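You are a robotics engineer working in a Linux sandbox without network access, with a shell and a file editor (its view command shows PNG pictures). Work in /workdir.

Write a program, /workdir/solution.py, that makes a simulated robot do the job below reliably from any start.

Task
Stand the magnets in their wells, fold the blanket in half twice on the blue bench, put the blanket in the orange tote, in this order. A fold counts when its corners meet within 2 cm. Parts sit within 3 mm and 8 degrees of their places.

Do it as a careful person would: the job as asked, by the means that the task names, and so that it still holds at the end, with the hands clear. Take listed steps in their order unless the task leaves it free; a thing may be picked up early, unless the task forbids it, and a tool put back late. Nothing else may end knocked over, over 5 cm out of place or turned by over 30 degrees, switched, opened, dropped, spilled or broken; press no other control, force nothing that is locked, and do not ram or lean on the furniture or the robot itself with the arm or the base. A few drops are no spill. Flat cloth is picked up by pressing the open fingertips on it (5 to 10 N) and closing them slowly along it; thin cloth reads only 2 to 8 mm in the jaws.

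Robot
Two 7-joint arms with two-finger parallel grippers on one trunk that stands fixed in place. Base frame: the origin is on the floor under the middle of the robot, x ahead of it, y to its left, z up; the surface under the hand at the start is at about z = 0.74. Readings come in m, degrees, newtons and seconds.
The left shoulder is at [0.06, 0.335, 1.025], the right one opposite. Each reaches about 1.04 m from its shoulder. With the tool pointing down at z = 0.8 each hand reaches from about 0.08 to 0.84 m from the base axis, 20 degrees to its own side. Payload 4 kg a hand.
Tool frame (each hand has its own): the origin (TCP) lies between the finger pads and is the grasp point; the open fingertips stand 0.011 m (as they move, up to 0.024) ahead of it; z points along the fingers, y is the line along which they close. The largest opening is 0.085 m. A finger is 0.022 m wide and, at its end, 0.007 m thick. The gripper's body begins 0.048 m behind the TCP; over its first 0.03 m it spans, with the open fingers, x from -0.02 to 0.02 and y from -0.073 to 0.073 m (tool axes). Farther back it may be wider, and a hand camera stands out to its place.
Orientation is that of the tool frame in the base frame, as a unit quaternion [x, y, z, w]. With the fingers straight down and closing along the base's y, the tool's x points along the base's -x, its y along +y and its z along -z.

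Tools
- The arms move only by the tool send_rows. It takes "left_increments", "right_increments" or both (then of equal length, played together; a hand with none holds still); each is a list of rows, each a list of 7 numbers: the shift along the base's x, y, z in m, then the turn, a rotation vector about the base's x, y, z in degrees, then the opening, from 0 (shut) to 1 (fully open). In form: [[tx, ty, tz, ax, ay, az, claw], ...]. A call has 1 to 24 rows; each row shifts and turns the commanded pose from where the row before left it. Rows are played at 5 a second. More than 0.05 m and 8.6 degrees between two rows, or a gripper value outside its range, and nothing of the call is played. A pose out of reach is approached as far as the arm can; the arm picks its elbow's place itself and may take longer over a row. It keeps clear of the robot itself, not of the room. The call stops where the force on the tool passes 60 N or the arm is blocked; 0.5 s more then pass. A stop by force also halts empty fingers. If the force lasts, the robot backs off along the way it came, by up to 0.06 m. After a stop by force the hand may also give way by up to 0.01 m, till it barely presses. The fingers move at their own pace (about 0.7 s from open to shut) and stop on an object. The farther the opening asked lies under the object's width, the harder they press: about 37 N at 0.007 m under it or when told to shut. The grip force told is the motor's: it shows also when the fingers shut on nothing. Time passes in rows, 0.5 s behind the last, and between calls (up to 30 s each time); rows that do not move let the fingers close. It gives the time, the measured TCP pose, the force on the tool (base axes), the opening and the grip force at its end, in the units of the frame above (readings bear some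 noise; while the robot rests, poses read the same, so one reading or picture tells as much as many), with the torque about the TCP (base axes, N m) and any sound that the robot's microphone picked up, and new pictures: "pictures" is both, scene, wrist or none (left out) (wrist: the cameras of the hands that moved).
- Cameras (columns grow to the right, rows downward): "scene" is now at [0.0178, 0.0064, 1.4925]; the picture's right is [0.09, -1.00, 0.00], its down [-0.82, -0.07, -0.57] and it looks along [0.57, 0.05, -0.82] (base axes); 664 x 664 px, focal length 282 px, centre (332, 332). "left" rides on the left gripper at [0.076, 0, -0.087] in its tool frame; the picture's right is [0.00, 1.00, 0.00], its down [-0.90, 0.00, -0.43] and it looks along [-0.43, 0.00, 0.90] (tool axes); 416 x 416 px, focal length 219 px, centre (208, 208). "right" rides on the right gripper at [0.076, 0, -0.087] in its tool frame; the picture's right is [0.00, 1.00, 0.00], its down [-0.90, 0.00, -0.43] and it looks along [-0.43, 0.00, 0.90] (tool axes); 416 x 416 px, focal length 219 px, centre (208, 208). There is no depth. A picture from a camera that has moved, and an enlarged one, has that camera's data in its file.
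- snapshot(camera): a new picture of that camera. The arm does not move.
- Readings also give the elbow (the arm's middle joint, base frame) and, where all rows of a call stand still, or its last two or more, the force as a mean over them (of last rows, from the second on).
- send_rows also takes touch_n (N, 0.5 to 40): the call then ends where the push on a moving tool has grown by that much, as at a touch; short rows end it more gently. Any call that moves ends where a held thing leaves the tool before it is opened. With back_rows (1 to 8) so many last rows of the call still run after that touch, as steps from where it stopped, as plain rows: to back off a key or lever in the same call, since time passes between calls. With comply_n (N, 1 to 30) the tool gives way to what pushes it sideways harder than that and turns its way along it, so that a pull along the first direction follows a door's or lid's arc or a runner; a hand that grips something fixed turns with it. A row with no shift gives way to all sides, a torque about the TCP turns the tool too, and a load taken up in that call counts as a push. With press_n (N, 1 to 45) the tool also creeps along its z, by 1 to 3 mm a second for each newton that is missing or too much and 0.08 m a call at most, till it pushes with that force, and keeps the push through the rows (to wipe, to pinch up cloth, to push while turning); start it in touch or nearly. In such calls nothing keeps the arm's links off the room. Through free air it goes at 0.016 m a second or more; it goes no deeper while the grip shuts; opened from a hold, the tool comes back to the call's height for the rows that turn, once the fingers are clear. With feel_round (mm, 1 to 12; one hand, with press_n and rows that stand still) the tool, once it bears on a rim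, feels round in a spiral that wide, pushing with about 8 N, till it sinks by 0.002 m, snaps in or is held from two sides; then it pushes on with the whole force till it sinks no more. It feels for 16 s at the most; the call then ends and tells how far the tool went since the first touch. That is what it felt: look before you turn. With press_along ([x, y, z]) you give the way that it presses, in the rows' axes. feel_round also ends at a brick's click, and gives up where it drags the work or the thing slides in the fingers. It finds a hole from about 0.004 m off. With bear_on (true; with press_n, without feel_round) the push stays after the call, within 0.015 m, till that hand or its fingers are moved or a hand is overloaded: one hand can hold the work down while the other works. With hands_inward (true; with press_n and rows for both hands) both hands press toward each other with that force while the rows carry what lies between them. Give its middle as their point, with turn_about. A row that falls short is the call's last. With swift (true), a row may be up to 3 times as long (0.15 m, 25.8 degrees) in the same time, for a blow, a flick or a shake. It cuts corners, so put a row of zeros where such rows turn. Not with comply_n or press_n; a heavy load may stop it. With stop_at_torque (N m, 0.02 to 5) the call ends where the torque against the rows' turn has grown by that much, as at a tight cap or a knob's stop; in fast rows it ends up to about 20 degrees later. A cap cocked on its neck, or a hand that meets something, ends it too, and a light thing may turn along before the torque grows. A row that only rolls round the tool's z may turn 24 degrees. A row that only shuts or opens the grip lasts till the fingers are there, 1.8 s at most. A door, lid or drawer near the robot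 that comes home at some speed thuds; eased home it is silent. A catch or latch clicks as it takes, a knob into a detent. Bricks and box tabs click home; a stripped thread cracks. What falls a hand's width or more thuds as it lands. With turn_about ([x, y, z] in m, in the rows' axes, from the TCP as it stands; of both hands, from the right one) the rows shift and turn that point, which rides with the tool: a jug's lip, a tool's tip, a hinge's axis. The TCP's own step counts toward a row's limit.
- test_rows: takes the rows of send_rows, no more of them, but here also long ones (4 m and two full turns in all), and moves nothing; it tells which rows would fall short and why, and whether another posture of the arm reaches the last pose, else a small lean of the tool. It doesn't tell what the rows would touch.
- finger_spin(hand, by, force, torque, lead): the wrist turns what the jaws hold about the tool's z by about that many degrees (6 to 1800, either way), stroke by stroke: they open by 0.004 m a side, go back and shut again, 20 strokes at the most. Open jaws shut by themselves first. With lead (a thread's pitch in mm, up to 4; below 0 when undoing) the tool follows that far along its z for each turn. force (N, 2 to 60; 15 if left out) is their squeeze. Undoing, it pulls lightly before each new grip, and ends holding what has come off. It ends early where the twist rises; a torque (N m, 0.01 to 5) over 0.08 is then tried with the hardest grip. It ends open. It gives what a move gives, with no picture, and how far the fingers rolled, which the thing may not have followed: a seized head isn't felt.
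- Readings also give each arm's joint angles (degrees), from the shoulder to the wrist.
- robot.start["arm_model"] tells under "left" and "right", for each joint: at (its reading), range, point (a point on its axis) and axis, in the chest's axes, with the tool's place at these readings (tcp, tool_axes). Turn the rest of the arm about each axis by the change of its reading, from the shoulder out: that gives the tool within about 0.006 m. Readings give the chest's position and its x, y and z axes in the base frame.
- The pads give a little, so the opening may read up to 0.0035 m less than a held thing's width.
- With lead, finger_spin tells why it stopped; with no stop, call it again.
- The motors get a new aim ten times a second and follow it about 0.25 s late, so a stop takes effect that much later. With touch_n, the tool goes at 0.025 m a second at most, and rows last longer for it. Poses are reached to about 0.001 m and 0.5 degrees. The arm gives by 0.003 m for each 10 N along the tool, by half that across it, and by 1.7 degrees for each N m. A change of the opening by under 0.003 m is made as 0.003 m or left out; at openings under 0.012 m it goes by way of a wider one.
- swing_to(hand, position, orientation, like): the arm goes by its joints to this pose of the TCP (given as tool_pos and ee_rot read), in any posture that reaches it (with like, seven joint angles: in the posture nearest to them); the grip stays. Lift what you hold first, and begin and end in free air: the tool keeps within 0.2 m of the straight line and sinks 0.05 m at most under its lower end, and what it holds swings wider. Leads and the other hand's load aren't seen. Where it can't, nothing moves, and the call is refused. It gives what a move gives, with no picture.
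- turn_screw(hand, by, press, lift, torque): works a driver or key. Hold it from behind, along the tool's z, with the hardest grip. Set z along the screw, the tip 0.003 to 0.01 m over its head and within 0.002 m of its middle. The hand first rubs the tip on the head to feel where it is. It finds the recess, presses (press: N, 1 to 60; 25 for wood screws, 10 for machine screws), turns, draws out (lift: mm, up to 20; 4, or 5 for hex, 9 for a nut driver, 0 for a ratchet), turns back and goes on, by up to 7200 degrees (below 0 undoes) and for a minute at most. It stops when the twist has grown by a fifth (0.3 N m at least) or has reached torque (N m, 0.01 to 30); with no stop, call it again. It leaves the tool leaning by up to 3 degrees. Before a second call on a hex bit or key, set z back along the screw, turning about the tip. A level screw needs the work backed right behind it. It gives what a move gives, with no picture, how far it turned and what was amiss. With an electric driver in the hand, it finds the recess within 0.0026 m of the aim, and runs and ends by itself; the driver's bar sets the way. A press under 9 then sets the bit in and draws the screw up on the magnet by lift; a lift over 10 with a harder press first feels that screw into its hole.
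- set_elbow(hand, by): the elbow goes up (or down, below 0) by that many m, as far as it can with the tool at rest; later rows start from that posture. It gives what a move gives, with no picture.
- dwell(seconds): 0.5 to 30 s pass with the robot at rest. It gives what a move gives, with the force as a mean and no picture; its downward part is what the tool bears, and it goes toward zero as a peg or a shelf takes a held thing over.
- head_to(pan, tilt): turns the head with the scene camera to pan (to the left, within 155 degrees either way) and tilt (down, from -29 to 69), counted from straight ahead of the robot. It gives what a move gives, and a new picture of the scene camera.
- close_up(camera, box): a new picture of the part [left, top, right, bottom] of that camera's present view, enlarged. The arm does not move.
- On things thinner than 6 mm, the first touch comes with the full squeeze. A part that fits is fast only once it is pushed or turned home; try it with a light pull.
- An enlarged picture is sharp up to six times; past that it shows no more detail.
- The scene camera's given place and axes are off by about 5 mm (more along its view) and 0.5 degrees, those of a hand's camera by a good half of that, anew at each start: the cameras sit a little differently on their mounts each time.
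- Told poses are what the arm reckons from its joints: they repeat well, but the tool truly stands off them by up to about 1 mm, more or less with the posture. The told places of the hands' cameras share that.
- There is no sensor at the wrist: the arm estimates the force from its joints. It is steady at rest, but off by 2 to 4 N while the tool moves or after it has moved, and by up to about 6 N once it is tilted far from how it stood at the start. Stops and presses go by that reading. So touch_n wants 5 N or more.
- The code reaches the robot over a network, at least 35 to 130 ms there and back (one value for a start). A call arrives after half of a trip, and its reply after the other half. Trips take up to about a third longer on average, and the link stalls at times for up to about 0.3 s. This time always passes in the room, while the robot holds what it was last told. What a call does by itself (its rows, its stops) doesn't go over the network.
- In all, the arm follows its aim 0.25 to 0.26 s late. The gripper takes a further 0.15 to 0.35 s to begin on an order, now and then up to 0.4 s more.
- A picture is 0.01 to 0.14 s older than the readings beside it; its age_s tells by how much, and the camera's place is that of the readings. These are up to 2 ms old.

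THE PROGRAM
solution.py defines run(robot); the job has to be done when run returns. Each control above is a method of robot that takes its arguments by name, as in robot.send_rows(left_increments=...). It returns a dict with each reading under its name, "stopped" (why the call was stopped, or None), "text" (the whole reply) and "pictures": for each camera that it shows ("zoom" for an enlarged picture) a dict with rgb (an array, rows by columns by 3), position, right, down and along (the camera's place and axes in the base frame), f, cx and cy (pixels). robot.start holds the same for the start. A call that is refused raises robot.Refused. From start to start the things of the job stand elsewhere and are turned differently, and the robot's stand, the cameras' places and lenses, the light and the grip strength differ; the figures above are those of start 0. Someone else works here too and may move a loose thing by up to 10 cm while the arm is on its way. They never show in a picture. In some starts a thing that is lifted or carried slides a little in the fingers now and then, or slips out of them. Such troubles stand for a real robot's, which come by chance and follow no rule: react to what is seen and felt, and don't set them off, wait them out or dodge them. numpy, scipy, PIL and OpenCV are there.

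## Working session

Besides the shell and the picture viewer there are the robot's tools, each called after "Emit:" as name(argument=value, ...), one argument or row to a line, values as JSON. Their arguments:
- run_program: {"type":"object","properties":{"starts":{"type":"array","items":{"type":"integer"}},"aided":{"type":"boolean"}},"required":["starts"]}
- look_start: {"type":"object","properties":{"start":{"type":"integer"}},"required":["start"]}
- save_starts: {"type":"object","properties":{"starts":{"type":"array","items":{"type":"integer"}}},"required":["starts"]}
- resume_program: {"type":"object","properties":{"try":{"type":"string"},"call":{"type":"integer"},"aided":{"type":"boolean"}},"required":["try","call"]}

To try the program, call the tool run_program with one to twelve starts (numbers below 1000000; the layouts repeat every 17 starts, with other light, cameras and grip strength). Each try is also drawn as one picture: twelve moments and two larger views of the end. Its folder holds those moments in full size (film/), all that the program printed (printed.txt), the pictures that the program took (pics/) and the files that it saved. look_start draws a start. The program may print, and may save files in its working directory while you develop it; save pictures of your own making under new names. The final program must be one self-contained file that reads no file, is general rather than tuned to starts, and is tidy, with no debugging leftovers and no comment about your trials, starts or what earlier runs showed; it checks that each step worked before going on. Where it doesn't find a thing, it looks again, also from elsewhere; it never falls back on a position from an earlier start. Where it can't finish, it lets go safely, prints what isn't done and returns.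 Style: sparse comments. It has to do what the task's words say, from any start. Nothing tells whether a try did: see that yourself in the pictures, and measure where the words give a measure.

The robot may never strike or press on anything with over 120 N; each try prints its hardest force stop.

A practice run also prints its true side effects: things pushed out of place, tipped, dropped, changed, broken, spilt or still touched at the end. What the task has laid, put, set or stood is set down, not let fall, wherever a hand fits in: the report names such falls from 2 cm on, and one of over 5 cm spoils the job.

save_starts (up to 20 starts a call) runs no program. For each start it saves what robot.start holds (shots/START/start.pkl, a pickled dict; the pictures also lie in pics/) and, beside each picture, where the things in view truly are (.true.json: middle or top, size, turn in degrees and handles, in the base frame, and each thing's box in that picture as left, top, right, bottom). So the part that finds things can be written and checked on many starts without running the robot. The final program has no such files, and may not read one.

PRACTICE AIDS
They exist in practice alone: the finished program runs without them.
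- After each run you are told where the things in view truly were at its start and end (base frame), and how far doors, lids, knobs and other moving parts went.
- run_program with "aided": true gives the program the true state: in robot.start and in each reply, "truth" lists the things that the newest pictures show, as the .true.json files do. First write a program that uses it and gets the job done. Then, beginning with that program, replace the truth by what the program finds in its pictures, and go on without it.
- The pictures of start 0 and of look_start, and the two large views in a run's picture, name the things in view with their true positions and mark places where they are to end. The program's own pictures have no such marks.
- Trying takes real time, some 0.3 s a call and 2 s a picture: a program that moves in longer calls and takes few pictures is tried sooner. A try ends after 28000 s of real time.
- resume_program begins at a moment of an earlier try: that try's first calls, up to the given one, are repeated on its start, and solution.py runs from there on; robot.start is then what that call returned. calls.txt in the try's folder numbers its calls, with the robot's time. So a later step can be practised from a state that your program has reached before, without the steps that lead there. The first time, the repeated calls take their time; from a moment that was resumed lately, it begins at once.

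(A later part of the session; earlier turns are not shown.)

```bash
cd /workdir && cat dev/core.py
```

```text
"""Stand the magnets in their wells, fold the blanket twice, and lay it in the tote."""
import collections
import contextlib
import itertools
import math

import cv2
import numpy as np
from scipy import ndimage, optimize
from scipy.spatial.transform import Rotation

HANDS = ('left', 'right')
SIDE = {'left': 1, 'right': -1}
OTHER = {'left': 'right', 'right': 'left'}
UP = np.array([0.0, 0.0, 1.0])

SHOULDER = {h: np.array([0.06, 0.335 * SIDE[h], 1.025]) for h in HANDS}
UPPER_ARM, FOREARM, WRIST_TO_TIP = 0.421, 0.314, 0.333
TIP = 0.024
STROKE = 0.085
TOP = 0.74
BENCH_TINT = np.array([0.75, 0.91, 1.0])


class Setback(Exception):
    """A step did not work out."""


# ---------------------------------------------------------------- geometry
# A pose is [x, y, z, heading, tilt, bank]: the place of the shut fingertips, the way the hand's
# camera faces, and how far the fingers point from straight down to that way and to its right.

def norm(v):
    return np.linalg.norm(v, axis=-1)


def unit(v):
    return v / norm(v)[..., None]


def way(degrees):
    a = np.radians(degrees)
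    return np.stack([np.cos(a), np.sin(a), np.zeros_like(a)], -1)


def heading(v):
    return np.degrees(np.arctan2(v[..., 1], v[..., 0]))


def wrap(degrees):
    return (degrees + 180) % 360 - 180


def at(p, z):
    q = np.array(p, float)
    q[..., 2] = z
    return q


class Frame:
    """A place and a way on the bench top; several at once if they are arrays."""

    def __init__(self, origin, az):
        self.origin, self.az = origin, np.asarray(az, float)
        self.ahead, self.left = way(az), way(az + 90)

    def __call__(self, ahead, left=0.0, up=0.0):
        return self.origin + ahead * self.ahead + left * self.left + up * UP

    def __getitem__(self, index):
        return Frame(self.origin[index], self.az[index])

    def shifted(self, ahead, up=0.0):
        return Frame(self(ahead, 0, up), self.az)

    def turned(self, by):
        return Frame(self.origin, self.az + by)

    def box(self, length, width):
        return np.array([self(a * length / 2, s * width / 2) for a in (-1, -0.5, 0, 0.5, 1) for s in (-1, -0.5, 0, 0.5, 1)])

    def local(self, points):
        d = points[..., :3] - self.origin
        return d @ self.ahead, d @ self.left


def grid(centre, radius, cell):
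    ticks = np.arange(-radius, radius, cell)
    return centre + np.stack([*np.meshgrid(ticks, ticks, indexing='ij'), np.zeros((len(ticks),) * 2)], -1)


def pose(p, az, tilt, bank=0):
    p = np.asarray(p, float)
    return np.stack(np.broadcast_arrays(p[..., 0], p[..., 1], p[..., 2], az, tilt, bank), -1)


def moved(q, by):
    return q + np.concatenate([by, np.zeros_like(by)], -1)


def axes(q):
    t, b = np.radians(q[..., 4:5]), np.radians(q[..., 5:6])
    f, down = way(q[..., 3]), way(q[..., 3] - 90) * np.sin(b) - UP * np.cos(b)
    x, z = f * np.cos(t) - down * np.sin(t), f * np.sin(t) + down * np.cos(t)
    return x, np.cross(z, x), z


def rolled(q, degrees):
    """The pose turned about the line of its fingers."""
    x, y, z = axes(q)
    y = y * math.cos(math.radians(degrees)) + x * math.sin(math.radians(degrees))
    return posed(q[..., :3], np.cross(y, z), y, z)


def posed(p, x, y, z):
    az = wrap(heading(y) + 90)
    tilt = np.arctan2((z * way(az)).sum(-1), (x * way(az)).sum(-1))
    return pose(p, az, np.degrees(tilt), np.degrees(np.arcsin(y[..., 2])))


def rotation(q):
    return Rotation.from_matrix(np.stack(axes(q), -1))


def outward(hand, p):
    return heading(p[..., :3] - SHOULDER[hand])


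def joints(hand, q):
    """Wrist and raised elbow for a pose."""
    wrist = q[..., :3] - WRIST_TO_TIP * axes(q)[2]
    span = norm(wrist - SHOULDER[hand])[..., None]
    along = (wrist - SHOULDER[hand]) / span
    foot = np.clip((UPPER_ARM ** 2 - FOREARM ** 2 + span ** 2) / (2 * span), 0, UPPER_ARM)
    lift = unit(UP - along[..., 2:] * along)
    return wrist, SHOULDER[hand] + foot * along + np.sqrt(UPPER_ARM ** 2 - foot ** 2) * lift


def posture(hand, q):
    """Rough joint angles for a pose, with the elbow up."""
    wrist, elbow = joints(hand, q)
    az = outward(hand, wrist)
    upper, fore, tool = (math.degrees(math.atan2(v @ way(az), v[2])) % 360
                         for v in (elbow - SHOULDER[hand], wrist - elbow, axes(q)[2]))
    roll = SIDE[hand] * (az - heading(axes(q)[1]) - 90)
    return [float(wrap(a)) for a in (-SIDE[hand] * az, upper, 0, fore - upper, 0, max(wrap(tool - fore), 10), roll)]


def strain(hand, q):
    """0 where the arm is at ease, 1 near the end of a joint's range."""
    wrist, elbow = joints(hand, q)
    span = norm(wrist - SHOULDER[hand])
    bend = np.degrees(np.arccos(np.clip((unit(wrist - elbow) * axes(q)[2]).sum(-1), -1, 1)))
    turn = np.abs(wrap(q[..., 3] - outward(hand, wrist)))
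    lead = ((elbow - SHOULDER[hand]) * way(outward(hand, wrist))).sum(-1)
    parts = [(span - 0.63) / 0.09, (span - 0.7) / 0.01, (0.36 - span) / 0.09, (0.3 - span) / 0.02,
             (bend - 85) / 40, (bend - 108) / 5, (turn - 100) / 50, (0.06 - lead) / 0.08]
    return sum(np.maximum(p, 0) ** 2 for p in parts)


def straightness(hand, q):
    """Grows as the wrist nears its straight posture, where it may flip over."""
    wrist, elbow = joints(hand, q)
    out = way(outward(hand, wrist))
    fore, tool = (np.degrees(np.arctan2((v * out).sum(-1), -v[..., 2])) for v in (wrist - elbow, axes(q)[2]))
    return (np.maximum(20 - (fore - tool), 0) / 50) ** 2


def choices(hand, p, az=None, tilt=25, tilts=(0, 40), swing=0, roll=0):
    """Poses at each point p round the wished heading and tilt, and their costs."""
    p = np.asarray(p, float)
    az = outward(hand, p) if az is None else np.broadcast_to(az, p.shape[:-1])
    grid = np.meshgrid(np.arange(-swing, swing + 1, 15), np.arange(tilts[0], tilts[1] + 1, 10 if roll else 5),
                       np.arange(-roll, roll + 1, 15))
    turns, leans, rolls = (a.ravel() for a in grid)
    q = pose(p[..., None, :], az[..., None] + turns, leans, rolls)
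    return q, strain(hand, q) + straightness(hand, q) + (turns / 150) ** 2 + ((leans - tilt) / 80) ** 2 + (rolls / 45) ** 2


def pick(poses, index):
    return np.take_along_axis(poses, index[..., None, None], -2)[..., 0, :]


def easiest(hand, p, *wishes, **freedom):
    """The least strained of the choices, and its cost."""
    q, cost = choices(hand, p, *wishes, **freedom)
    return pick(q, cost.argmin(-1)), cost.min(-1)


def resting(hand, focus):
    """A pose out of the way of work at a point."""
    p = SHOULDER[hand] + 0.5 * way(outward(hand, focus) + SIDE[hand] * 40)
    return pose(at(p, 1.06), outward(hand, p), 25)


def screened(across, down):
    """How far bearings from a hand's camera lie outside its picture, and how far behind its open fingers."""
    outside = np.maximum(np.maximum(abs(across), -down) - 0.87, down - 0.56)
    return np.maximum(outside, 0), np.clip(np.minimum(down - 0.1, abs(across) - 0.28), 0, 0.1)


def sightings(hand, points):
    """Poses from which the hand's camera shows some points closely and steeply, and their costs."""
    centre = points.mean(0)
    ups, backs, turns, leans = (a.ravel() for a in np.meshgrid(
        np.arange(0.15, 0.47, 0.035), np.arange(-0.04, 0.29, 0.04), np.arange(-45, 46, 15), np.arange(0, 61, 6)))
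    az = outward(hand, centre) + turns
    q = pose(centre + ups[:, None] * UP - backs[:, None] * way(az), az, leans)
    x, y, z = axes(q)
    rays = points[:, None] - (q[:, :3] + 0.076 * x - 0.111 * z)
    depth, across, down = ((rays * axis).sum(-1) for axis in (0.9 * z - 0.43 * x, y, -0.9 * x - 0.43 * z))
    outside, shaded = screened(across / np.maximum(depth, 0.01), down / np.maximum(depth, 0.01))
    blur = (rays ** 2).sum(-1) / -rays[..., 2]
    return q, (strain(hand, q) + straightness(hand, q) + (turns / 120) ** 2
               + 30 * outside.max(0) + 8 * shaded.max(0) + 20 * shaded.mean(0) + 3 * blur.max(0))


def in_reach(hand, q):
    """The pose, drawn back toward the shoulder if it is too far out."""
    wrist = joints(hand, q)[0]
    return moved(q, -max(norm(wrist - SHOULDER[hand]) - 0.7, 0) * way(outward(hand, wrist)))


HAND_BALLS = np.array([  # tool x, tool y, distance behind the tips, radius
    [0, 0, 0.02, 0.022], [0, 0.04, 0.075, 0.03], [0, -0.04, 0.075, 0.03], [0, 0, 0.13, 0.045],
    [0.076, 0, 0.125, 0.03], [0.06, 0, 0.175, 0.045], [0, 0, 0.2, 0.045], [0, 0, 0.27, 0.045], [0, 0, 0.333, 0.055]])
RADII = np.r_[HAND_BALLS[:, 3], np.full(7, 0.055)]


def balls(hand, q):
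    x, y, z = (a[..., None, :] for a in axes(q))
    wrist, elbow = (a[..., None, :] for a in joints(hand, q))
    s = np.array([0.25, 0.5, 0.75, 1.0])[:, None]
    b = HAND_BALLS
    return np.concatenate([q[..., None, :3] + b[:, :1] * x + b[:, 1:2] * y - b[:, 2:3] * z,
                           wrist + s * (elbow - wrist), elbow + s[:3] * (SHOULDER[hand] - elbow)], -2)


def clearance(poses):
    """Free space between the two arms."""
    a, b = (balls(h, poses[h]) for h in HANDS)
    squares = (a * a).sum(-1)[..., :, None] + (b * b).sum(-1)[..., None, :] - 2 * a @ b.swapaxes(-1, -2)
    return (np.sqrt(abs(squares)) - (RADII[:, None] + RADII)).min((-1, -2))


# ---------------------------------------------------------------- pictures

Patch = collections.namedtuple('Patch', 'middle radius roundness points')


def rings(mask):
    """The outlines of a mask's patches as (column, row), largest first."""
    found = cv2.findContours(mask.astype(np.uint8), cv2.RETR_EXTERNAL, cv2.CHAIN_APPROX_NONE)[0]
    return [ring[:, 0] for ring in sorted(found, key=cv2.contourArea, reverse=True)]


def filled(ring, like):
    return cv2.fillPoly(np.zeros(like.shape, np.uint8), [ring], 1) > 0


class View:
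    def __init__(self, picture, gain=1.0, shift=(0, 0, 0), camera=None):
        self.rgb, self.camera = np.asarray(picture['rgb']), camera
        self.axes = np.array([picture['right'], picture['down'], picture['along']], float)
        self.place = np.asarray(picture['position'], float) + shift @ self.axes
        self.f = picture['f']
        self.centre = np.array([picture['cx'], picture['cy']]) - 0.5
        soft = cv2.GaussianBlur(self.rgb.astype(np.float32), (0, 0), 0.8) * gain + 2
        self.r, self.g, self.b = np.moveaxis(soft, -1, 0)

    def pixel(self, points):
        d = (points - self.place) @ self.axes.T
        return self.centre + self.f * d[..., :2] / np.maximum(d[..., 2:], 1e-3)

    def shows(self, points, border=6):
        px = self.pixel(points)
        return ((px > border) & (px < self.rgb.shape[0] - border)).all(-1)

    def unscreened(self, points):
        """Whether a hand's camera sees points past the fingers."""
        across, down = np.moveaxis((self.pixel(points) - self.centre) / self.f, -1, 0)
        return sum(screened(across, down)) < 0.03

    def ray(self, pixels):
        d = (np.asarray(pixels, float) - self.centre) / self.f
        return d @ self.axes[:2] + self.axes[2]

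    def ground(self, pixels, z=TOP):
        ray = self.ray(pixels)
        return self.place + ray * (z - self.place[2]) / np.minimum(ray[..., 2:], -0.05)

    def sample(self, image, points, outside=0.0):
        px = self.pixel(points)
        return ndimage.map_coordinates(image.astype(np.float32), [px[..., 1], px[..., 0]], order=1, cval=outside)

    def yellow(self):
        return (self.b < 0.8 * self.g) & (self.g > 0.73 * self.r) & (self.g < 0.99 * self.r) & (self.r > 35)

    def orange(self):
        return (self.g < 0.7 * self.r) & (self.b < 0.9 * self.g) & (self.r > 60)

    def pale_blue(self):
        tinted = (self.r < 0.84 * self.b) & (self.g > 0.83 * self.b) & (self.g < 0.99 * self.b) & (self.g > 65)
        return tinted & (self.g > 0.68 * np.median(self.g[tinted])) if tinted.any() else tinted

    def deep_blue(self):
        glare = np.clip((self.b - 170) / 60, 0, 1)
        return (self.r < (0.6 + 0.2 * glare) * self.b) & (self.g < (0.78 + 0.07 * glare) * self.b) & (self.b > 45)

    def patches(self, mask, z):
        """The patches of a mask, laid onto a level."""
        labels, _ = ndimage.label(mask)
        for pixels in ndimage.value_indices(labels, ignore_value=0).values():
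            points = self.ground(np.stack(pixels[::-1], -1), z)
            areas = ((points - self.place) @ self.axes[2]) ** 3 / (self.f ** 2 * (self.place[2] - z))
            middle = np.average(points, 0, areas)
            radius = math.sqrt(abs(areas.sum()) / math.pi)
            yield Patch(middle, radius, radius / max(norm(points - middle).max(), radius), points)

    def white_balance(self):
        """Gains that give the bench, the bluest wide surface, its true tint."""
        lit = np.stack([self.r, self.g, self.b], -1)[(self.g > 60) & (self.b < 250)]
        tint = lit[:, 0] / lit[:, 2]
        gain = BENCH_TINT / np.median(lit[tint < 1.08 * np.percentile(tint, 4)], 0)
        return gain / gain[1]

    def mount_error(self, tcp, turn, gap):
        """How far the camera sits off its told place, from the open fingers' outline; None if that is not clear."""
        pads = tcp + turn.apply([[x, s * gap / 2, z] for s in (-1, 1)
                                 for x, z in ((0.011, 0.011), (-0.011, 0.011), (-0.011, -0.02))])
        px = self.pixel(pads).reshape(2, 3, 2)
        rows = np.arange(int(px[0, 0, 1]) + 14, int(px[0, 1, 1]) + 26)
        edges = []
        for (column, _), s in zip(px[:, 1], (-1, 1)):
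            columns = int(column) + s * np.arange(-14, 28)
            strip = self.rgb[rows[:, None], columns].sum(-1).astype(float)
            level = (strip[:, :4].mean(1) + np.percentile(strip, 15, axis=1)) / 2
            first = np.maximum((strip < level[:, None]).argmax(1), 1)
            light, dark = (strip[np.arange(len(rows)), first + k] for k in (-1, 0))
            edges.append(columns[first] - s * (level - dark) / np.maximum(light - dark, 1))

        def misfit(shift):
            outline = self.pixel(pads - shift @ self.axes).reshape(2, 3, 2)
            return np.concatenate([np.interp(rows, p[:, 1], p[:, 0]) - e for p, e in zip(outline, edges)])

        fit = optimize.least_squares(misfit, np.zeros(3), x_scale=0.001, loss='cauchy', f_scale=0.5)
        return fit.x if np.percentile(abs(fit.fun), 90) < 0.8 else None


# ---------------------------------------------------------------- motion

class Arms:
    def __init__(self, robot):
        self.robot = robot
        self.now = robot.start
        self.claw = {h: 1.0 for h in HANDS}
        self.gain, self.shift = {}, {}
        scene = View(robot.start['pictures']['scene'])
        self.focus = scene.ground(scene.centre)

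    def call(self, name, **arguments):
        try:
            reply = getattr(self.robot, name)(**arguments)
        except self.robot.Refused as refusal:
            raise Setback(f'{name} was refused: {refusal}') from refusal
        if 'left_tool_pos' in reply:
            self.now = reply
        return reply

    def look(self, camera, reply=None):
        """A camera's view, from a reply if it holds one; the camera is calibrated as soon as a view allows it."""
        if not reply or camera not in reply['pictures']:
            reply = self.call('snapshot', camera=camera)
        picture = reply['pictures'][camera]
        if camera not in self.gain:
            self.gain[camera] = View(picture).white_balance()
        if camera in HANDS and camera not in self.shift and reply is self.now and self.gap(camera) > STROKE - 0.0005:
            shift = View(picture).mount_error(self.now[camera + '_tool_pos'], self.turned(camera), self.gap(camera))
            print('shift', camera, shift, self.gain[camera])
            if shift is not None:
                self.shift[camera] = shift
        return View(picture, self.gain[camera], self.shift.get(camera, (0, 0, 0)), camera)

    def enlarge(self, view, points):
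        """The part of the camera's present view that shows some points."""
        px, size = view.pixel(points), len(view.rgb)
        half = np.clip(np.ptp(px, axis=0).max() / 2, size / 12, size / 4)
        middle = np.clip((px.min(0) + px.max(0)) / 2, half, size - half)
        reply = self.call('close_up', camera=view.camera, box=[int(a) for a in (*(middle - half), *(middle + half))])
        return View(reply['pictures']['zoom'], self.gain[view.camera], self.shift.get(view.camera, (0, 0, 0)))

    def gap(self, hand):
        return self.now[hand + '_finger_gap']

    def holds(self, hand):
        return self.claw[hand] == 0 and self.gap(hand) > 0.001

    def turned(self, hand):
        return Rotation.from_quat(self.now[hand + '_ee_rot'])

    def tip(self, hand):
        return np.array(self.now[hand + '_tool_pos']) + self.turned(hand).apply([0, 0, TIP])

    def pose(self, hand):
        return posed(self.tip(hand), *self.turned(hand).as_matrix().T)

    def play(self, rows, pictures='none', **options):
        count = len(next(iter(rows.values())))
        for i in range(0, count, 24):
            part = {h + '_increments': np.asarray(r[i:i + 24], float).tolist() for h, r in rows.items()}
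            reply = self.call('send_rows', pictures=pictures if i + 24 >= count else 'none', **part, **options)
            if reply['stopped']:
                break
        return reply

    def route(self, ways, step=0.045, ease=False):
        """Poses of both hands, row by row, along the given waypoints."""
        knots = {}
        for h, points in ways.items():
            k = np.array([self.pose(h), *points])
            out = outward(h, k)
            k[:, 3] = out + wrap(k[:, 3] - out)
            knots[h] = k
        legs = [np.diff(k, axis=0) for k in knots.values()]
        length = np.max([np.maximum(norm(d[:, :3]) / step, norm(d[:, 3:]) / 7.5) for d in legs], 0)
        marks = np.r_[0, np.cumsum(length + 1e-6)]
        pace = np.ones(math.ceil(marks[-1]))
        if ease and len(pace) > 1:
            pace = np.r_[0.25, 0.6, pace[1:], 0.6, 0.25]
        times = np.r_[0, np.cumsum(pace)] / pace.sum() * marks[-1]
        return {h: np.stack([np.interp(times, marks, k[:, i]) for i in range(6)], 1) for h, k in knots.items()}

    def room(self, track):
        """Free space between the arms at each row of a route."""
        return clearance({h: track.get(h, self.pose(h)) for h in HANDS})

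    def glide(self, ways, step=0.045, rest=0, ease=True, pictures='none', openings=None, close=False, **options):
        """Moves the hands together through their waypoints, and checks that they got there.

        Their openings change to the given ones on the way; `close` is for hands that work side by side.
        """
        track = self.route(ways, step, ease)
        room = self.room(track)
        if close:
            print('room', room.min())
        if room[1:].min() < min(-0.06 * close, room[0] - 0.003):
            raise Setback('the arms would meet')
        rows = {}
        for h, q in track.items():
            turn = Rotation.concatenate([self.turned(h), rotation(q[1:])])
            place = q[:, :3] - turn.apply([0, 0, TIP])
            steps = np.c_[np.diff(place, axis=0), (turn[1:] * turn[:-1].inv()).as_rotvec(degrees=True)]
            steps[:, 3:] /= np.maximum(norm(steps[:, 3:]) / 8.5, 1)[:, None]
            before, self.claw[h] = self.claw[h], (openings or {}).get(h, self.claw[h] * STROKE) / STROKE
            rows[h] = np.r_[np.c_[steps, np.linspace(before, self.claw[h], len(q))[1:]], np.tile([0] * 6 + [self.claw[h]], (rest, 1))]
        reply = self.play(rows, pictures, **options)
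        if not options and any(norm(self.tip(h) - q[-1, :3]) > 0.02 for h, q in track.items()):
            raise Setback('a hand did not get to its place')
        return reply

    def go(self, hand, *points, **options):
        return self.glide({hand: points}, **options)

    def view_from(self, hand, *points, rest=0):
        return self.look(hand, self.go(hand, *points, rest=rest, pictures='wrist'))

    def swing(self, hand, q):
        """Goes by the joints, to a posture with the elbow up and the wrist mid-range; partly by rows if there is no such way."""
        turn = rotation(q)
        for _ in range(3):
            with contextlib.suppress(Setback):
                self.call('swing_to', hand=hand, position=(q[:3] - turn.apply([0, 0, TIP])).tolist(),
                          orientation=turn.as_quat().tolist(), like=posture(hand, q))
                break
            track = self.route({hand: [q]})[hand]
            self.go(hand, track[len(track) // 2])
        if norm(self.tip(hand) - q[:3]) > 0.02:
            self.go(hand, q)

    def at_ease(self, hand):
        angles = self.now[hand + '_joint angles']
        sag = norm(self.now[hand + '_elbow'] - joints(hand, self.pose(hand))[1])
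        return sag < 0.12 and angles[5] > 0 and max(abs(angles[2]), abs(angles[4])) < 80

    def grip(self, hands, opening):
        for h in hands:
            self.claw[h] = min(opening / STROKE, 1.0)
        self.play({h: [[0] * 6 + [self.claw[h]]] for h in hands})

    def rest_pose(self, hand):
        return resting(hand, self.focus)

    def rise(self, *hands, z=0.88):
        low = {h: [in_reach(h, at(self.pose(h), z))] for h in hands if self.tip(h)[2] < z - 0.01}
        if low:
            self.glide(low, close=True)

    def withdraw(self, hand):
        """One hand opens and goes to its rest."""
        if self.claw[hand] < 1:
            self.grip([hand], STROKE)
        self.rise(hand, z=0.92)
        if not self.at_ease(hand):
            self.swing(hand, self.rest_pose(hand))
        elif norm(self.tip(hand) - self.rest_pose(hand)[:3]) > 0.01:
            self.go(hand, self.rest_pose(hand))

    def tight(self, goals):
        """Whether the arms would come close on their direct ways."""
        room = self.room(self.route({h: [goals[h]] for h in HANDS}))
        return room.min() < min(0.04, room[0] - 0.005, room[-1] - 0.005)

    def first(self, goals):
        """The hand that should lead if the two go to their goals one after the other."""
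        return max(HANDS, key=lambda h: self.room(self.route(
            {h: [goals[h]] * 2, OTHER[h]: [self.pose(OTHER[h]), goals[OTHER[h]]]})).clip(max=0.05).min())

    def reach(self, goals, pictures='none'):
        """Takes the open hands to their poses or else their rests; by way of these if they are in each other's way."""
        for h in HANDS:
            self.claw[h] = 1.0
        rests = {h: self.rest_pose(h) for h in HANDS}
        goals = rests | goals
        cramped = [h for h in HANDS if not self.at_ease(h)]
        if cramped or self.tight(goals):
            self.rise(*HANDS)
            leader = self.first(rests)
            for h in (leader, OTHER[leader]):
                (self.swing if h in cramped else self.go)(h, rests[h])
        if self.tight(goals):
            leader = self.first(goals)
            self.go(leader, goals[leader])
        moving = [h for h in HANDS if norm(self.tip(h) - goals[h][:3]) > 0.005 or self.gap(h) < STROKE - 0.003
                  or (self.turned(h).inv() * rotation(goals[h])).magnitude() > 0.03]
        return self.glide({h: [goals[h]] for h in moving or HANDS}, pictures=pictures)

    def view_at(self, hand, q):
        return self.look(hand, self.reach({hand: q}, 'wrist'))

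    def overlook(self, points):
        """A view of some points from above, by the hand that gets it more easily."""
        options = []
        for h in HANDS:
            q, cost = sightings(h, points)
            q, cost = q[cost.argsort()[:200]], np.sort(cost)[:200]
            cost += 5 * (clearance({h: q, OTHER[h]: self.rest_pose(OTHER[h])}) < 0.06)
            options.append((cost.min(), h, q[cost.argmin()]))
        self.rise(*HANDS, z=TOP + 0.08)
        return self.view_at(*min(options)[1:])


def nearer(point):
    """The hand that gets to a point more easily."""
    return min(HANDS, key=lambda h: easiest(h, point, tilts=(0, 40 + 100 * (point[2] - TOP)))[1]
               + 0.2 * norm(point - SHOULDER[h]))
```

```bash
cd /workdir && cat dev/cloth.py | head -420
```

```text
# ---------------------------------------------------------------- the blanket: shapes

SHORT, LONG = 0.355, 0.475
SIZES = ((LONG, SHORT), (SHORT, LONG))
DIAGONAL, PACKET = math.hypot(SHORT, LONG), SHORT / 2 - 0.0035
JAWS, INSET = 0.058, 0.026
TWO_PLIES, FOUR_PLIES = 0.0014, 0.003
HEM, LET_GO = 0.03, 0.047
RIDGE, TAB = 0.02, 0.044  # cloth in the fingers when a ridge is gathered, and when a crease is rolled up


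def shortfall(opening):
    """How far the open fingertips stand behind the shut ones."""
    return 0.0134 * (opening / STROKE) ** 2.7


def trail(f, sign, length, taken):
    """Stations that draw a hanging piece out flat round a frame's origin; `taken` of its length is in the fingers."""
    hang = length - taken
    path = ((-0.07, hang + 0.025), (0.07, hang - 0.055), (hang - 0.011, LET_GO + 0.02), (hang - 0.007, LET_GO))
    return [f.shifted(sign * (a - length / 2), up) for a, up in path]


def haul(edge, hang, last=0.015):
    """Stations that lower a hanging piece before the bench's edge and draw it up over that."""
    low = max(last, 0.03)
    return [edge.shifted(a, up) for a, up in ((-0.04, hang + 0.04), (-0.04, low + 0.01), (0.02, low), (hang + 0.03, last))]


def haul_flaps(edge):
    """The same for the two free corners that hang from the diagonal."""
    return [edge.shifted(a, up) for a, up in ((0.15, 0.33), (-0.06, 0.32), (-0.06, 0.11), (0.05, 0.1), (0.29, 0.09))]


def trail_tail(f, back=0.0):
    """Points on the way of a hand that trails the hanging blanket; its lowest end comes to lie farther back by `back`."""
    return [f(-0.12, 0, 0.62), f(0.13 - back / 2, 0, 0.43 - back / 2), f(0.38 - back / 2, 0, 0.27 - back / 2)]


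def midline(corners):
    """The line that best mirrors each side's two corners onto each other, and the width across."""
    left, right = corners.mean(1)
    f = line(left, right)

    def misfit(x):
        g = Frame(f(x[0]), f.az + x[1])
        return [e for a, b in corners for e in ((a + b - 2 * g.origin) @ g.ahead, (a - b) @ g.left)]

    shift, turn = optimize.least_squares(misfit, [0, 0], x_scale=[0.001, 0.2], gtol=1e-14).x
    return Frame(f(shift), f.az + turn), norm(left - right)


def crossing(f, g):
    """Where the crosswise axes of two frames meet."""
    return f(0, g.local(f.origin)[0] / -(f.left @ g.ahead))


class Outline:
    """The blanket as one picture shows it, laid onto the bench top."""
    CELL = 0.0015

    def __init__(self, view, bench, centre, radius=0.45, z=TOP + 0.002):
        cells = grid(at(centre, z), radius, self.CELL)
        warm, green = view.sample((view.r - view.b) / (view.r + view.b), cells), view.sample(view.g / view.r, cells, 1)
        sure = ndimage.binary_opening(view.sample(view.yellow(), cells) > 0.5, iterations=2)
        cloth = (warm > 0.06) & (green > 0.73) & ndimage.binary_dilation(sure, iterations=5) & (bench.read(bench.space, cells) > -0.03)
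        ring = next(iter(rings(ndimage.binary_opening(cloth, np.ones((3, 3))))), None)
        if ring is None or cv2.contourArea(ring) * self.CELL ** 2 < 0.001:
            raise Setback('the blanket is not in view')
        self.view = view
        inside = filled(ring, cloth)
        self.inside = at(cells[inside], TOP)
        shading = view.sample(ndimage.gaussian_gradient_magnitude(np.log(view.r + view.g), 0.8), cells)
        inner = ndimage.binary_erosion(inside, iterations=6)
        self.relief = (np.clip(shading / np.median(shading[inside]) - 2, 0, 4) * inner)[inside]
        self.rim = at(cells[ring[:, 1], ring[:, 0]], TOP)
        backdrop = ndimage.binary_dilation((warm < -0.04) | (green < 0.67), np.ones((3, 3)), 4)
        self.clear = self.rim[backdrop[ring[:, 1], ring[:, 0]]]
        self.centre = self.inside.mean(0)

    def lobe(self, point, radius=0.04):
        """The share of a disc round a rim point that is cloth, and the way into the cloth."""
        near = self.inside[norm(self.inside - point) < radius]
        return len(near) * self.CELL ** 2 / (math.pi * radius ** 2), unit(near.mean(0) - point)

    def corner(self, toward):
        """The corner that stands out most that way, and the ways along its two edges if it lies flat and square."""
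        index = (self.rim @ toward).argmax()
        tip = self.rim[index]
        ring = np.roll(self.rim, -index, 0)
        a, b = line(ring[30], ring[4]), line(ring[-30], ring[-4])
        if abs(a.left @ b.left) < 0.35 and self.view.shows(tip) and norm(crossing(a, b) - tip) < 0.008:
            return crossing(a, b), [a.left, b.left]
        return tip, []

    def roughness(self, a, b):
        """How uneven the cloth looks along a stretch of its rim."""
        ahead, left = line(a, b).local(self.inside)
        near = (abs(ahead) < 0.06) & (abs(left) < norm(a - b) / 2)
        return self.relief[near].mean() if near.any() else 4.0

    def edge(self, f, offsets, reach=0.04):
        """The straight edge near a frame's crosswise axis between two offsets, and how far the rim strays from it."""
        ahead, left = f.local(self.clear)
        near = (abs(ahead) < reach) & (left > min(offsets)) & (left < max(offsets))
        if near.sum() * self.CELL < 0.03:
            raise Setback('an edge of the blanket is not where it should be')
        fit = optimize.least_squares(lambda x: x[0] + x[1] * left[near] - ahead[near], [np.median(ahead[near]), 0],
                                     x_scale=[0.001, 0.01], loss='soft_l1', f_scale=0.001, gtol=1e-14)
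        return Frame(f(fit.x[0]), f.az - math.degrees(fit.x[1])), np.percentile(abs(fit.fun), 90)

    def hems(self):
        """The straight stretches of rim that may be whole edges: a blemish, the ends, and the blanket's size from there."""
        ends = cv2.approxPolyDP(self.rim[:, :2].astype(np.float32), 0.012, True)[:, 0]
        ends = np.c_[ends, np.full(len(ends), TOP)]
        for (a, b), (length, width) in itertools.product(zip(ends, np.roll(ends, 1, 0)), SIZES):
            if line(a, b).local(self.centre)[0] < 0:
                a, b = b, a
            f, lack = line(a, b), width - norm(a - b)
            if -0.025 < lack < 0.11 and length - 0.14 < f.local(self.rim)[0].max() < length + 0.06:
                try:
                    a, b = (self.edge(Frame(p, f.az), (0.01 * s, 0.08 * s), 0.015)[0].origin for p, s in ((a, -1), (b, 1)))
                except Setback:
                    continue
                rough = max(self.roughness(a, a - 0.08 * f.left), self.roughness(b, b + 0.08 * f.left))
                blunt = max(abs(self.lobe(p)[0] - 0.25) for p in (a, b))
                f, half = line(a, b), norm(a - b) / 2
                ahead, left = f.local(self.inside)
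                inner = left[abs(ahead - HEM - 0.022) < 0.004]
                side_tuck = lack > 0.02 and np.ptp(left[ahead > length / 2]) < width - 0.02
                print('hem', width, round(lack, 3), round(rough, 2), round(blunt, 3), side_tuck, float(f.az), f.origin)
                if blunt < 0.2 and len(inner) and np.ptp(inner) > 0.2:
                    yield (max(lack, 0) / 0.02 + rough / 0.3 + blunt / 0.05 + 3.5 * (width > length) + 4 * side_tuck,
                           (f(0, min(half, inner.max() + 0.01)), f(0, max(-half, inner.min() - 0.01))), length, width)

    def corners(self, az):
        """Where the four edges meet, by side (left, right) and end (ahead, behind), and how ragged the edges are."""
        centre, _, turn = cv2.minAreaRect(self.rim[:, :2].astype(np.float32))
        edges = []
        for quarter in (0, 180, 90, -90):
            f = Frame(np.r_[centre, TOP], az + wrap(4 * (turn - az)) / 4 + quarter)
            ahead, left = f.local(self.rim)
            edges.append(self.edge(f.shifted(ahead.max()), 0.75 * np.array([left.min(), left.max()])))
        frames, strays = zip(*edges)
        return np.array([[crossing(side, end) for end in frames[:2]] for side in frames[2:]]), np.array(strays)


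# ---------------------------------------------------------------- the blanket: where to work

def on_edge(q, by=0.011):
    """A leaning pose, moved so that the low edges of the fingertips come toward where their middles were."""
    return moved(q, by * np.sign(q[..., 4:5]) * at(axes(q)[0], 0))


def dangling(hand, p):
    return easiest(hand, p, tilt=45, tilts=(-20, 40 + 90 * min(p[..., 2].max() - TOP, 0.55)))


class Flap:
    """Folded cloth by its edge on the scooper's side; the frame stands at that edge's far end and faces along it.

    The holder lifts the far end, where the plies are joined, so that the scooper gets a finger under all of them.
    """
    ACROSS, ROLL, END = (-0.009, 0.035, 0), (-0.016, 0.012, 90), (-0.03, 0.016, 0)

    def __init__(self, f, scooper, length=LONG / 2):
        self.f, self.length = f, length
        self.scooper, self.holder, self.sense = scooper, OTHER[scooper], -SIDE[scooper]
        self.inward = self.sense * f.left

    def __call__(self, ahead, inward, up=0.0):
        return self.f(ahead, self.sense * inward, up)

    def pose(self, ahead, inward, up, tilt, bank, yaw=0):
        return pose(self(ahead, inward, up), self.f.az + self.sense * yaw, tilt, self.sense * bank)

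    def grip(self, ahead, inward, yaw):
        """The holder's pose for a pinch, and its cost."""
        q, cost = easiest(self.holder, self(ahead, inward), self.f.az + self.sense * yaw, 0, (-35, 35))
        return on_edge(q, 0.007), cost + (q[..., 4] / 30) ** 2

    def scoop(self, ahead, inward, up, tilt, roll, opening):
        """The scooper's pose with the tip of its lower finger at a place."""
        q = rolled(self.pose(ahead, inward, up, tilt, -50), roll * self.sense)
        _, y, z = axes(q)
        return moved(q, shortfall(opening) * z - self.sense * opening / 2 * y)

    def options(self, inward, ups, yaw, overhang, slack, lean=40, banks=45):
        """Both hands' choices with the side edge at some distance inward."""
        tilt = self.grip(*self.ROLL)[0][..., 4:5]
        q, cost = choices(self.holder, self(-TAB - slack, inward[0], ups[0]), self.f.az + self.sense * yaw, 0, (-40, 40), roll=45)
        return {self.holder: (q, cost + ((q[..., 4] - tilt) / 70) ** 2),
                self.scooper: choices(self.scooper, self(overhang - self.length, inward[1], ups[1]), self.f.az, 10,
                                      (0, lean), roll=banks)}

    def carrying(self, drag, overhang=0.027):
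        """The way that lifts the side edge, drags the whole piece outward, and turns the tab half over."""
        for inward, up in ((0.025 - drag / 6, 0.06), (0.05 - drag / 2, 0.1), (0.06 - drag, 0.12)):
            yield self.options((inward, inward + 0.3 * up), (up, up), 90, overhang, 0.01)
        for inward, ups, yaw in ((0.155, (0.15, 0.1), 60), (0.185, (0.155, 0.1), 10), (0.215, (0.14, 0.1), -40)):
            yield self.options((inward - drag, inward - drag), ups, yaw, overhang, 0.03)

    def landing(self, overhang=0.027, depth=0.024):
        """The way on which the side edge comes down, a sheet's width inward, slanting so that it does not slide."""
        yield self.options((SHORT - 0.1, SHORT - 0.072 - depth), (0.11, 0.085), -90, overhang, 0.03)
        yield self.options((SHORT - 0.04, SHORT - 0.035 - depth), (0.052, 0.05), -90, overhang, 0.025, 20, 15)
        yield self.options((SHORT - 0.008, SHORT - 0.007 - depth), (0.02, 0.022), -90, overhang - 0.001, 0.012, 10, 0)

    def shifted(self, drag):
        return Flap(Frame(self(0, -drag), self.f.az), self.scooper, self.length)


class Layout:
    """Chooses places and hand poses that both arms reach with ease."""

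    def __init__(self, bench):
        self.bench = bench
        self.tails = {h: self.plan_tail(h) for h in HANDS}
        self.flaps = self.plan_flaps()
        self.picker, self.rough = self.plan_long_lay()
        self.scooper = HANDS[int((bench.tote.origin - bench.middle) @ bench.front.left < 0)]

    def frames(self, footprint, turns, count=400):
        """Frames in which the points (ahead, left, margin) lie on free bench."""
        spots = self.bench.spots
        every = Frame(np.repeat(spots, len(turns), 0), np.tile(turns, len(spots)))
        lack = np.max([margin - self.bench.room(every(a, s)) for a, s, margin in footprint], 0)
        fitting = np.flatnonzero(lack <= max(np.sort(lack)[10], 0))
        near = norm(every.origin[fitting, :2]) < norm(every.origin[fitting, :2]).min() + 0.2
        return every[np.random.default_rng(0).permutation(fitting[near])[:count]]

    def plan_tail(self, holder):
        """Where one hand trails the lowest end over the bench for the other."""
        taker = OTHER[holder]
        turns = self.bench.front.az + SIDE[holder] * np.arange(30, 151, 15)
        f = self.frames([(-0.12, 0, 0.09), (0.1, 0, 0.11), (0.3, 0, 0.08)], turns)
        track = [dangling(holder, p) for p in trail_tail(f)]
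        cost = sum(c + self.hazard({holder: q, taker: resting(taker, self.bench.middle)}) for q, c in track)
        for a in (0, 0.17):
            q, c = choices(taker, f(a), f.az, 10, (-20, 40))
            cost += (c + self.hazard({taker: q, holder: track[-1][0][:, None]})).min(-1)
        return f[cost.argmin()]

    def plan_flaps(self):
        """Where at the bench's edge the blanket is drawn up when it hangs from its diagonal."""
        edge = self.bench.edge(0.23)
        cramped = sum(np.maximum(0.06 - self.bench.read(self.bench.clutter, edge(0.29, s * 0.27)), 0) for s in (-1, 1))
        return edge[(self.effort(self.abreast(haul_flaps(edge), DIAGONAL - 0.07)) + 60 * cramped).argmin()]

    def sheets(self, length, width):
        """Frames that face away from the robot, with room for the flat blanket."""
        turns = self.bench.front.az + np.arange(-120, 121, 7.5)
        turns = turns[abs(wrap(turns - heading(self.bench.middle) / 2)) < 70]
        return self.frames([(a * length / 2, s * width / 2, 0.02) for s in (1, 0, -1) for a in (1.1, 0.3, -0.3, -1)], turns, 250)

    def plan_long_lay(self):
        """The hand that takes a flap, and where to lay the blanket so that the short edge on its side is within reach."""
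        f = self.sheets(SHORT, LONG)
        laying = self.effort(self.abreast(trail(f, -1, SHORT, 0.04), LONG - 0.06, 60))
        plans = []
        for h in HANDS:
            side = Frame(f(0, SIDE[h] * (LONG / 2 - HEM)), f.az)
            cost = laying + 2 * np.minimum(*(self.astride(side.turned(turn), SHORT)[1] for turn in (90, -90)))
            plans.append((cost.min(), h, f[cost.argmin()]))
        print('rough', [(round(float(c), 1), h, float(f.az)) for c, h, f in plans])
        return min(plans, key=lambda plan: plan[0])[1:]

    def lays(self, length, width, taken):
        """The ways to draw the blanket out by an edge: forth or back, the stations, where it comes to lie, and a cost."""
        front, f = self.bench.edge(width / 2 + 0.02), self.sheets(length, width)
        ways = [(sign, trail(f, sign, length, taken), f, 2) for sign in (1, -1)]
        ways.append((1, haul(front, length - taken, LET_GO), front.shifted(0.03 + length / 2), 0))
        for sign, stations, f, bias in ways:
            folding = np.min([self.astride(f.turned(turn), SHORT)[1] for turn in ((0,) if length > width else (90, -90))], 0)
            yield sign, stations, f, bias + 2 * folding + self.bench.crowding(f.box(length, width))

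    def plan_short_lay(self, span):
        """The stations and the place for the blanket when it hangs from a short edge."""
        plans = []
        for _, stations, f, cost in self.lays(LONG, SHORT, 0.04):
            cost = cost + self.effort(self.abreast(stations, span, 60))
            best = cost.argmin()
            plans.append((cost[best], [g[best] for g in stations], f[best]))
        print('short', [round(float(plan[0]), 1) for plan in plans])
        return min(plans, key=lambda plan: plan[0])[1:]

    def plan_spread(self, ends, length, width):
        """For drawing the blanket out by a hem: the cost, the grips, the stations, and where it comes to lie."""
        hem, span = line(*ends).shifted(HEM), norm(ends[0] - ends[1])
        plans = []
        for sign, stations, f, cost in self.lays(length, width, HEM + RIDGE):
            start = hem.turned(90 + 90 * sign)
            grips, pinching = self.astride(start, span)
            cost = cost + 2 * pinching + self.effort(self.track(start, grips, stations))
            best = cost.argmin()
            plans.append((cost[best], grips, [g[best] for g in stations], f[best].box(length + 0.06, width + 0.06)))
        print('spreading', [round(float(plan[0]), 1) for plan in plans])
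        return min(plans, key=lambda plan: plan[0])

    def hazard(self, poses):
        """A cost for hands that come near each other or the things on the bench."""
        low = sum(np.maximum(0.01 - self.bench.headroom(balls(h, poses[h])[..., 1:8, :], RADII[1:8]), 0) for h in HANDS)
        gap = clearance(poses)
        return (np.maximum(0.06 - gap, 0) / 0.04) ** 2 + (np.maximum(0.015 - gap, 0) / 0.004) ** 2 + (low / 0.01) ** 2

    def pair(self, options):
        """The best of both hands' choices taken together, and its cost."""
        (a, left), (b, right) = (options[h] for h in HANDS)
        cost = left[..., :, None] + right[..., None, :] + self.hazard({'left': a[..., :, None, :], 'right': b[..., None, :, :]})
        cost = cost.reshape(left.shape[:-1] + (-1,))
        i, j = np.divmod(cost.argmin(-1), right.shape[-1])
        return {'left': pick(a, i), 'right': pick(b, j)}, cost.min(-1)

    def effort(self, track):
        """A quick estimate of a track's cost."""
        return sum(sum(c.min(-1) for _, c in options.values())
                   + np.minimum(self.hazard({h: pick(q, c.argmin(-1)) for h, (q, c) in options.items()}), 1)
                   for options in track)

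    def astride(self, f, width):
        """The best poses for pinching the two ends of a crease, and their cost."""
        turns, leans = np.repeat([-90, 90], 7), np.tile(np.arange(-20, 41, 10), 2)
        q = {h: pose(f(0, SIDE[h] * (width / 2 - INSET))[..., None, :], f.az[..., None] + turns, leans) for h in HANDS}
        return self.pair({h: (q[h], strain(h, q[h]) + ((leans - 5) / 60) ** 2) for h in HANDS})

    def abreast(self, stations, width, turn=30):
        """Both hands' choices at each station, side by side and turned toward each other."""
        for g in stations:
            up = g.origin[..., 2].max() - TOP
            yield {h: choices(h, g(0, SIDE[h] * width / 2), g.az - SIDE[h] * turn, 100 * up - 15, (-40, 55 + 90 * up), 45)
                   for h in HANDS}

    def track(self, start, grips, stations):
        """Both hands' choices on the way that lifts a pinched line and takes it through the stations."""
        width = norm(grips['left'][:3] - grips['right'][:3])
        first = stations[0]
        lift = [Frame(at(start.origin + s * (first.origin - start.origin), TOP + r * (first.origin[..., 2] - TOP + 0.02)),
                      start.az + s * wrap(first.az - start.az)) for s, r in ((0.05, 0.5), (0.2, 1), (0.6, 1))]
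        for g in lift + stations:
            up = g.origin[..., 2].max() - TOP
            options = {h: choices(h, g(0, SIDE[h] * width / 2), q[3] + g.az - start.az, q[4], (-20, 40 + 100 * up),
                                  roll=45 if up < 0.035 else 60) for h, q in grips.items()}
            yield {h: (q, cost + ((q[..., 4] - grips[h][4]) / 50) ** 2) for h, (q, cost) in options.items()}

    def plan_drag(self, flap):
        """How far to drag the piece toward the tote before the flap is turned over, and the cost."""
        drags = np.arange(0, 0.31, 0.03)
        costs = [drag + sum(c.min(-1) for options in (*list(flap.carrying(drag))[2::3], *flap.shifted(drag).landing())
                            for _, c in options.values())
                 + (np.maximum(0.06 - self.bench.room(flap(-LONG / 4, SHORT / 2 - drag)), 0) / 0.015) ** 2 for drag in drags]
        return drags[np.argmin(costs, 0)], np.min(costs, 0)

    def plan_half(self, start):
        """The stations that draw the first fold up over the bench's edge, and where the piece comes to lie."""
        edge, plans = self.bench.edge(SHORT / 2 + 0.02), []
        for margin in np.arange(0.03, 0.2, 0.03):
            stations, f = haul(edge, LONG / 2 - RIDGE + margin - 0.03), edge.shifted(margin + LONG / 4)
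            flap = Flap(Frame(f(LONG / 4, SIDE[self.scooper] * SHORT / 2), f.az), self.scooper)
            parts = (self.effort(self.track(start, self.astride(start, SHORT)[0], stations)), norm(edge.origin - start.origin), 3 * margin,
                     self.bench.crowding(f.box(LONG / 2, SHORT)), flap.grip(*flap.ACROSS)[1] + flap.grip(*flap.ROLL)[1], self.plan_drag(flap)[1],
                     (np.maximum(0.15 - self.bench.tote.outside(flap(-0.17, 0)), 0) / 0.01) ** 2,
                     sum(2 * strain(self.scooper, flap.scoop(a, 0, 0.015, 10, 10, 0.04)) for a in (-0.1, -0.22)))
            cost = sum(parts)
            best = cost.argmin()
            plans.append((cost[best], [g[best] for g in stations], f[best], [round(float(np.broadcast_to(p, cost.shape)[best]), 1) for p in parts]))
        print('half', min(plans, key=lambda plan: plan[0])[3])
        return min(plans, key=lambda plan: plan[0])[1:3]


# ---------------------------------------------------------------- the blanket: handling

class Blanket:
    def __init__(self, arms, bench, bed):
        self.arms, self.bench, self.layout = arms, bench, Layout(bench)
        self.bed = bed
        self.drawn, self.free_corner = np.zeros(3), None
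        self.expect(bench.heap)

    def place(self):
        """The middle of the tote's large compartment."""
        return self.bench.tote.shifted(self.bed, FLOOR)

    def expect(self, centre, size=0.4):
        """Notes where to look for the blanket next."""
        self.whereabouts = Frame(at(centre, TOP), self.bench.front.az).box(size, size)

    def check_hold(self, *hands):
        if not all(self.arms.holds(h) for h in hands or HANDS):
            raise Setback('the blanket slipped out')

    def gather(self, poses, wide, narrow=0.012, above=0.04, drift=np.zeros(3), force=8):
        """Presses the open fingertips on the cloth and draws them together along it; the hands go by drift meanwhile."""
        arms = self.arms
        for h in poses:
            arms.claw[h] = wide / STROKE
        arms.glide({h: [moved(q, (up + 0.00018 * abs(q[4])) * UP) for up in (above, 0.006 - shortfall(wide))]
                    for h, q in poses.items()})
        count = round((wide - narrow) / 0.006)
        widths = np.linspace(wide, narrow, count + 1)
        shifts = drift / count - 0.6 * np.diff(shortfall(widths))[:, None] * UP
        press = dict(press_n=force, press_along=[0, 0, -1])
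        for _ in range(3):
            arms.play({h: [[0] * 6 + [wide / STROKE]] * 4 for h in poses}, **press)
            if all(arms.now[h + '_ft_force'][2] > 5 for h in poses):
                break
        arms.play({h: np.c_[shifts, np.zeros((count, 3)), widths[1:] / STROKE] for h in poses}, **press)
        for h in poses:
            arms.claw[h] = narrow / STROKE
        print('pinch', [(arms.gap(h), arms.now[h + '_ft_force'][2]) for h in poses])

    def lift(self, *hands, least=TWO_PLIES):
        """Shuts the fingers and, if they pinch enough, lifts that off the bench; tells whether it came along."""
        self.arms.claw.update(dict.fromkeys(hands, 0))
        self.drawn = np.zeros(3)
        for rows, gap in (([[0, 0, 0.002, 0, 0, 0, 0]] + [[0] * 7] * 4, least), ([[0, 0, 0.012, 0, 0, 0, 0]] * 2, TWO_PLIES)):
            self.arms.play({h: rows for h in hands})
            print('lifted', [(self.arms.gap(h), self.arms.now[h + '_grasp_force']) for h in hands])
            if min(map(self.arms.gap, hands)) < gap:
```

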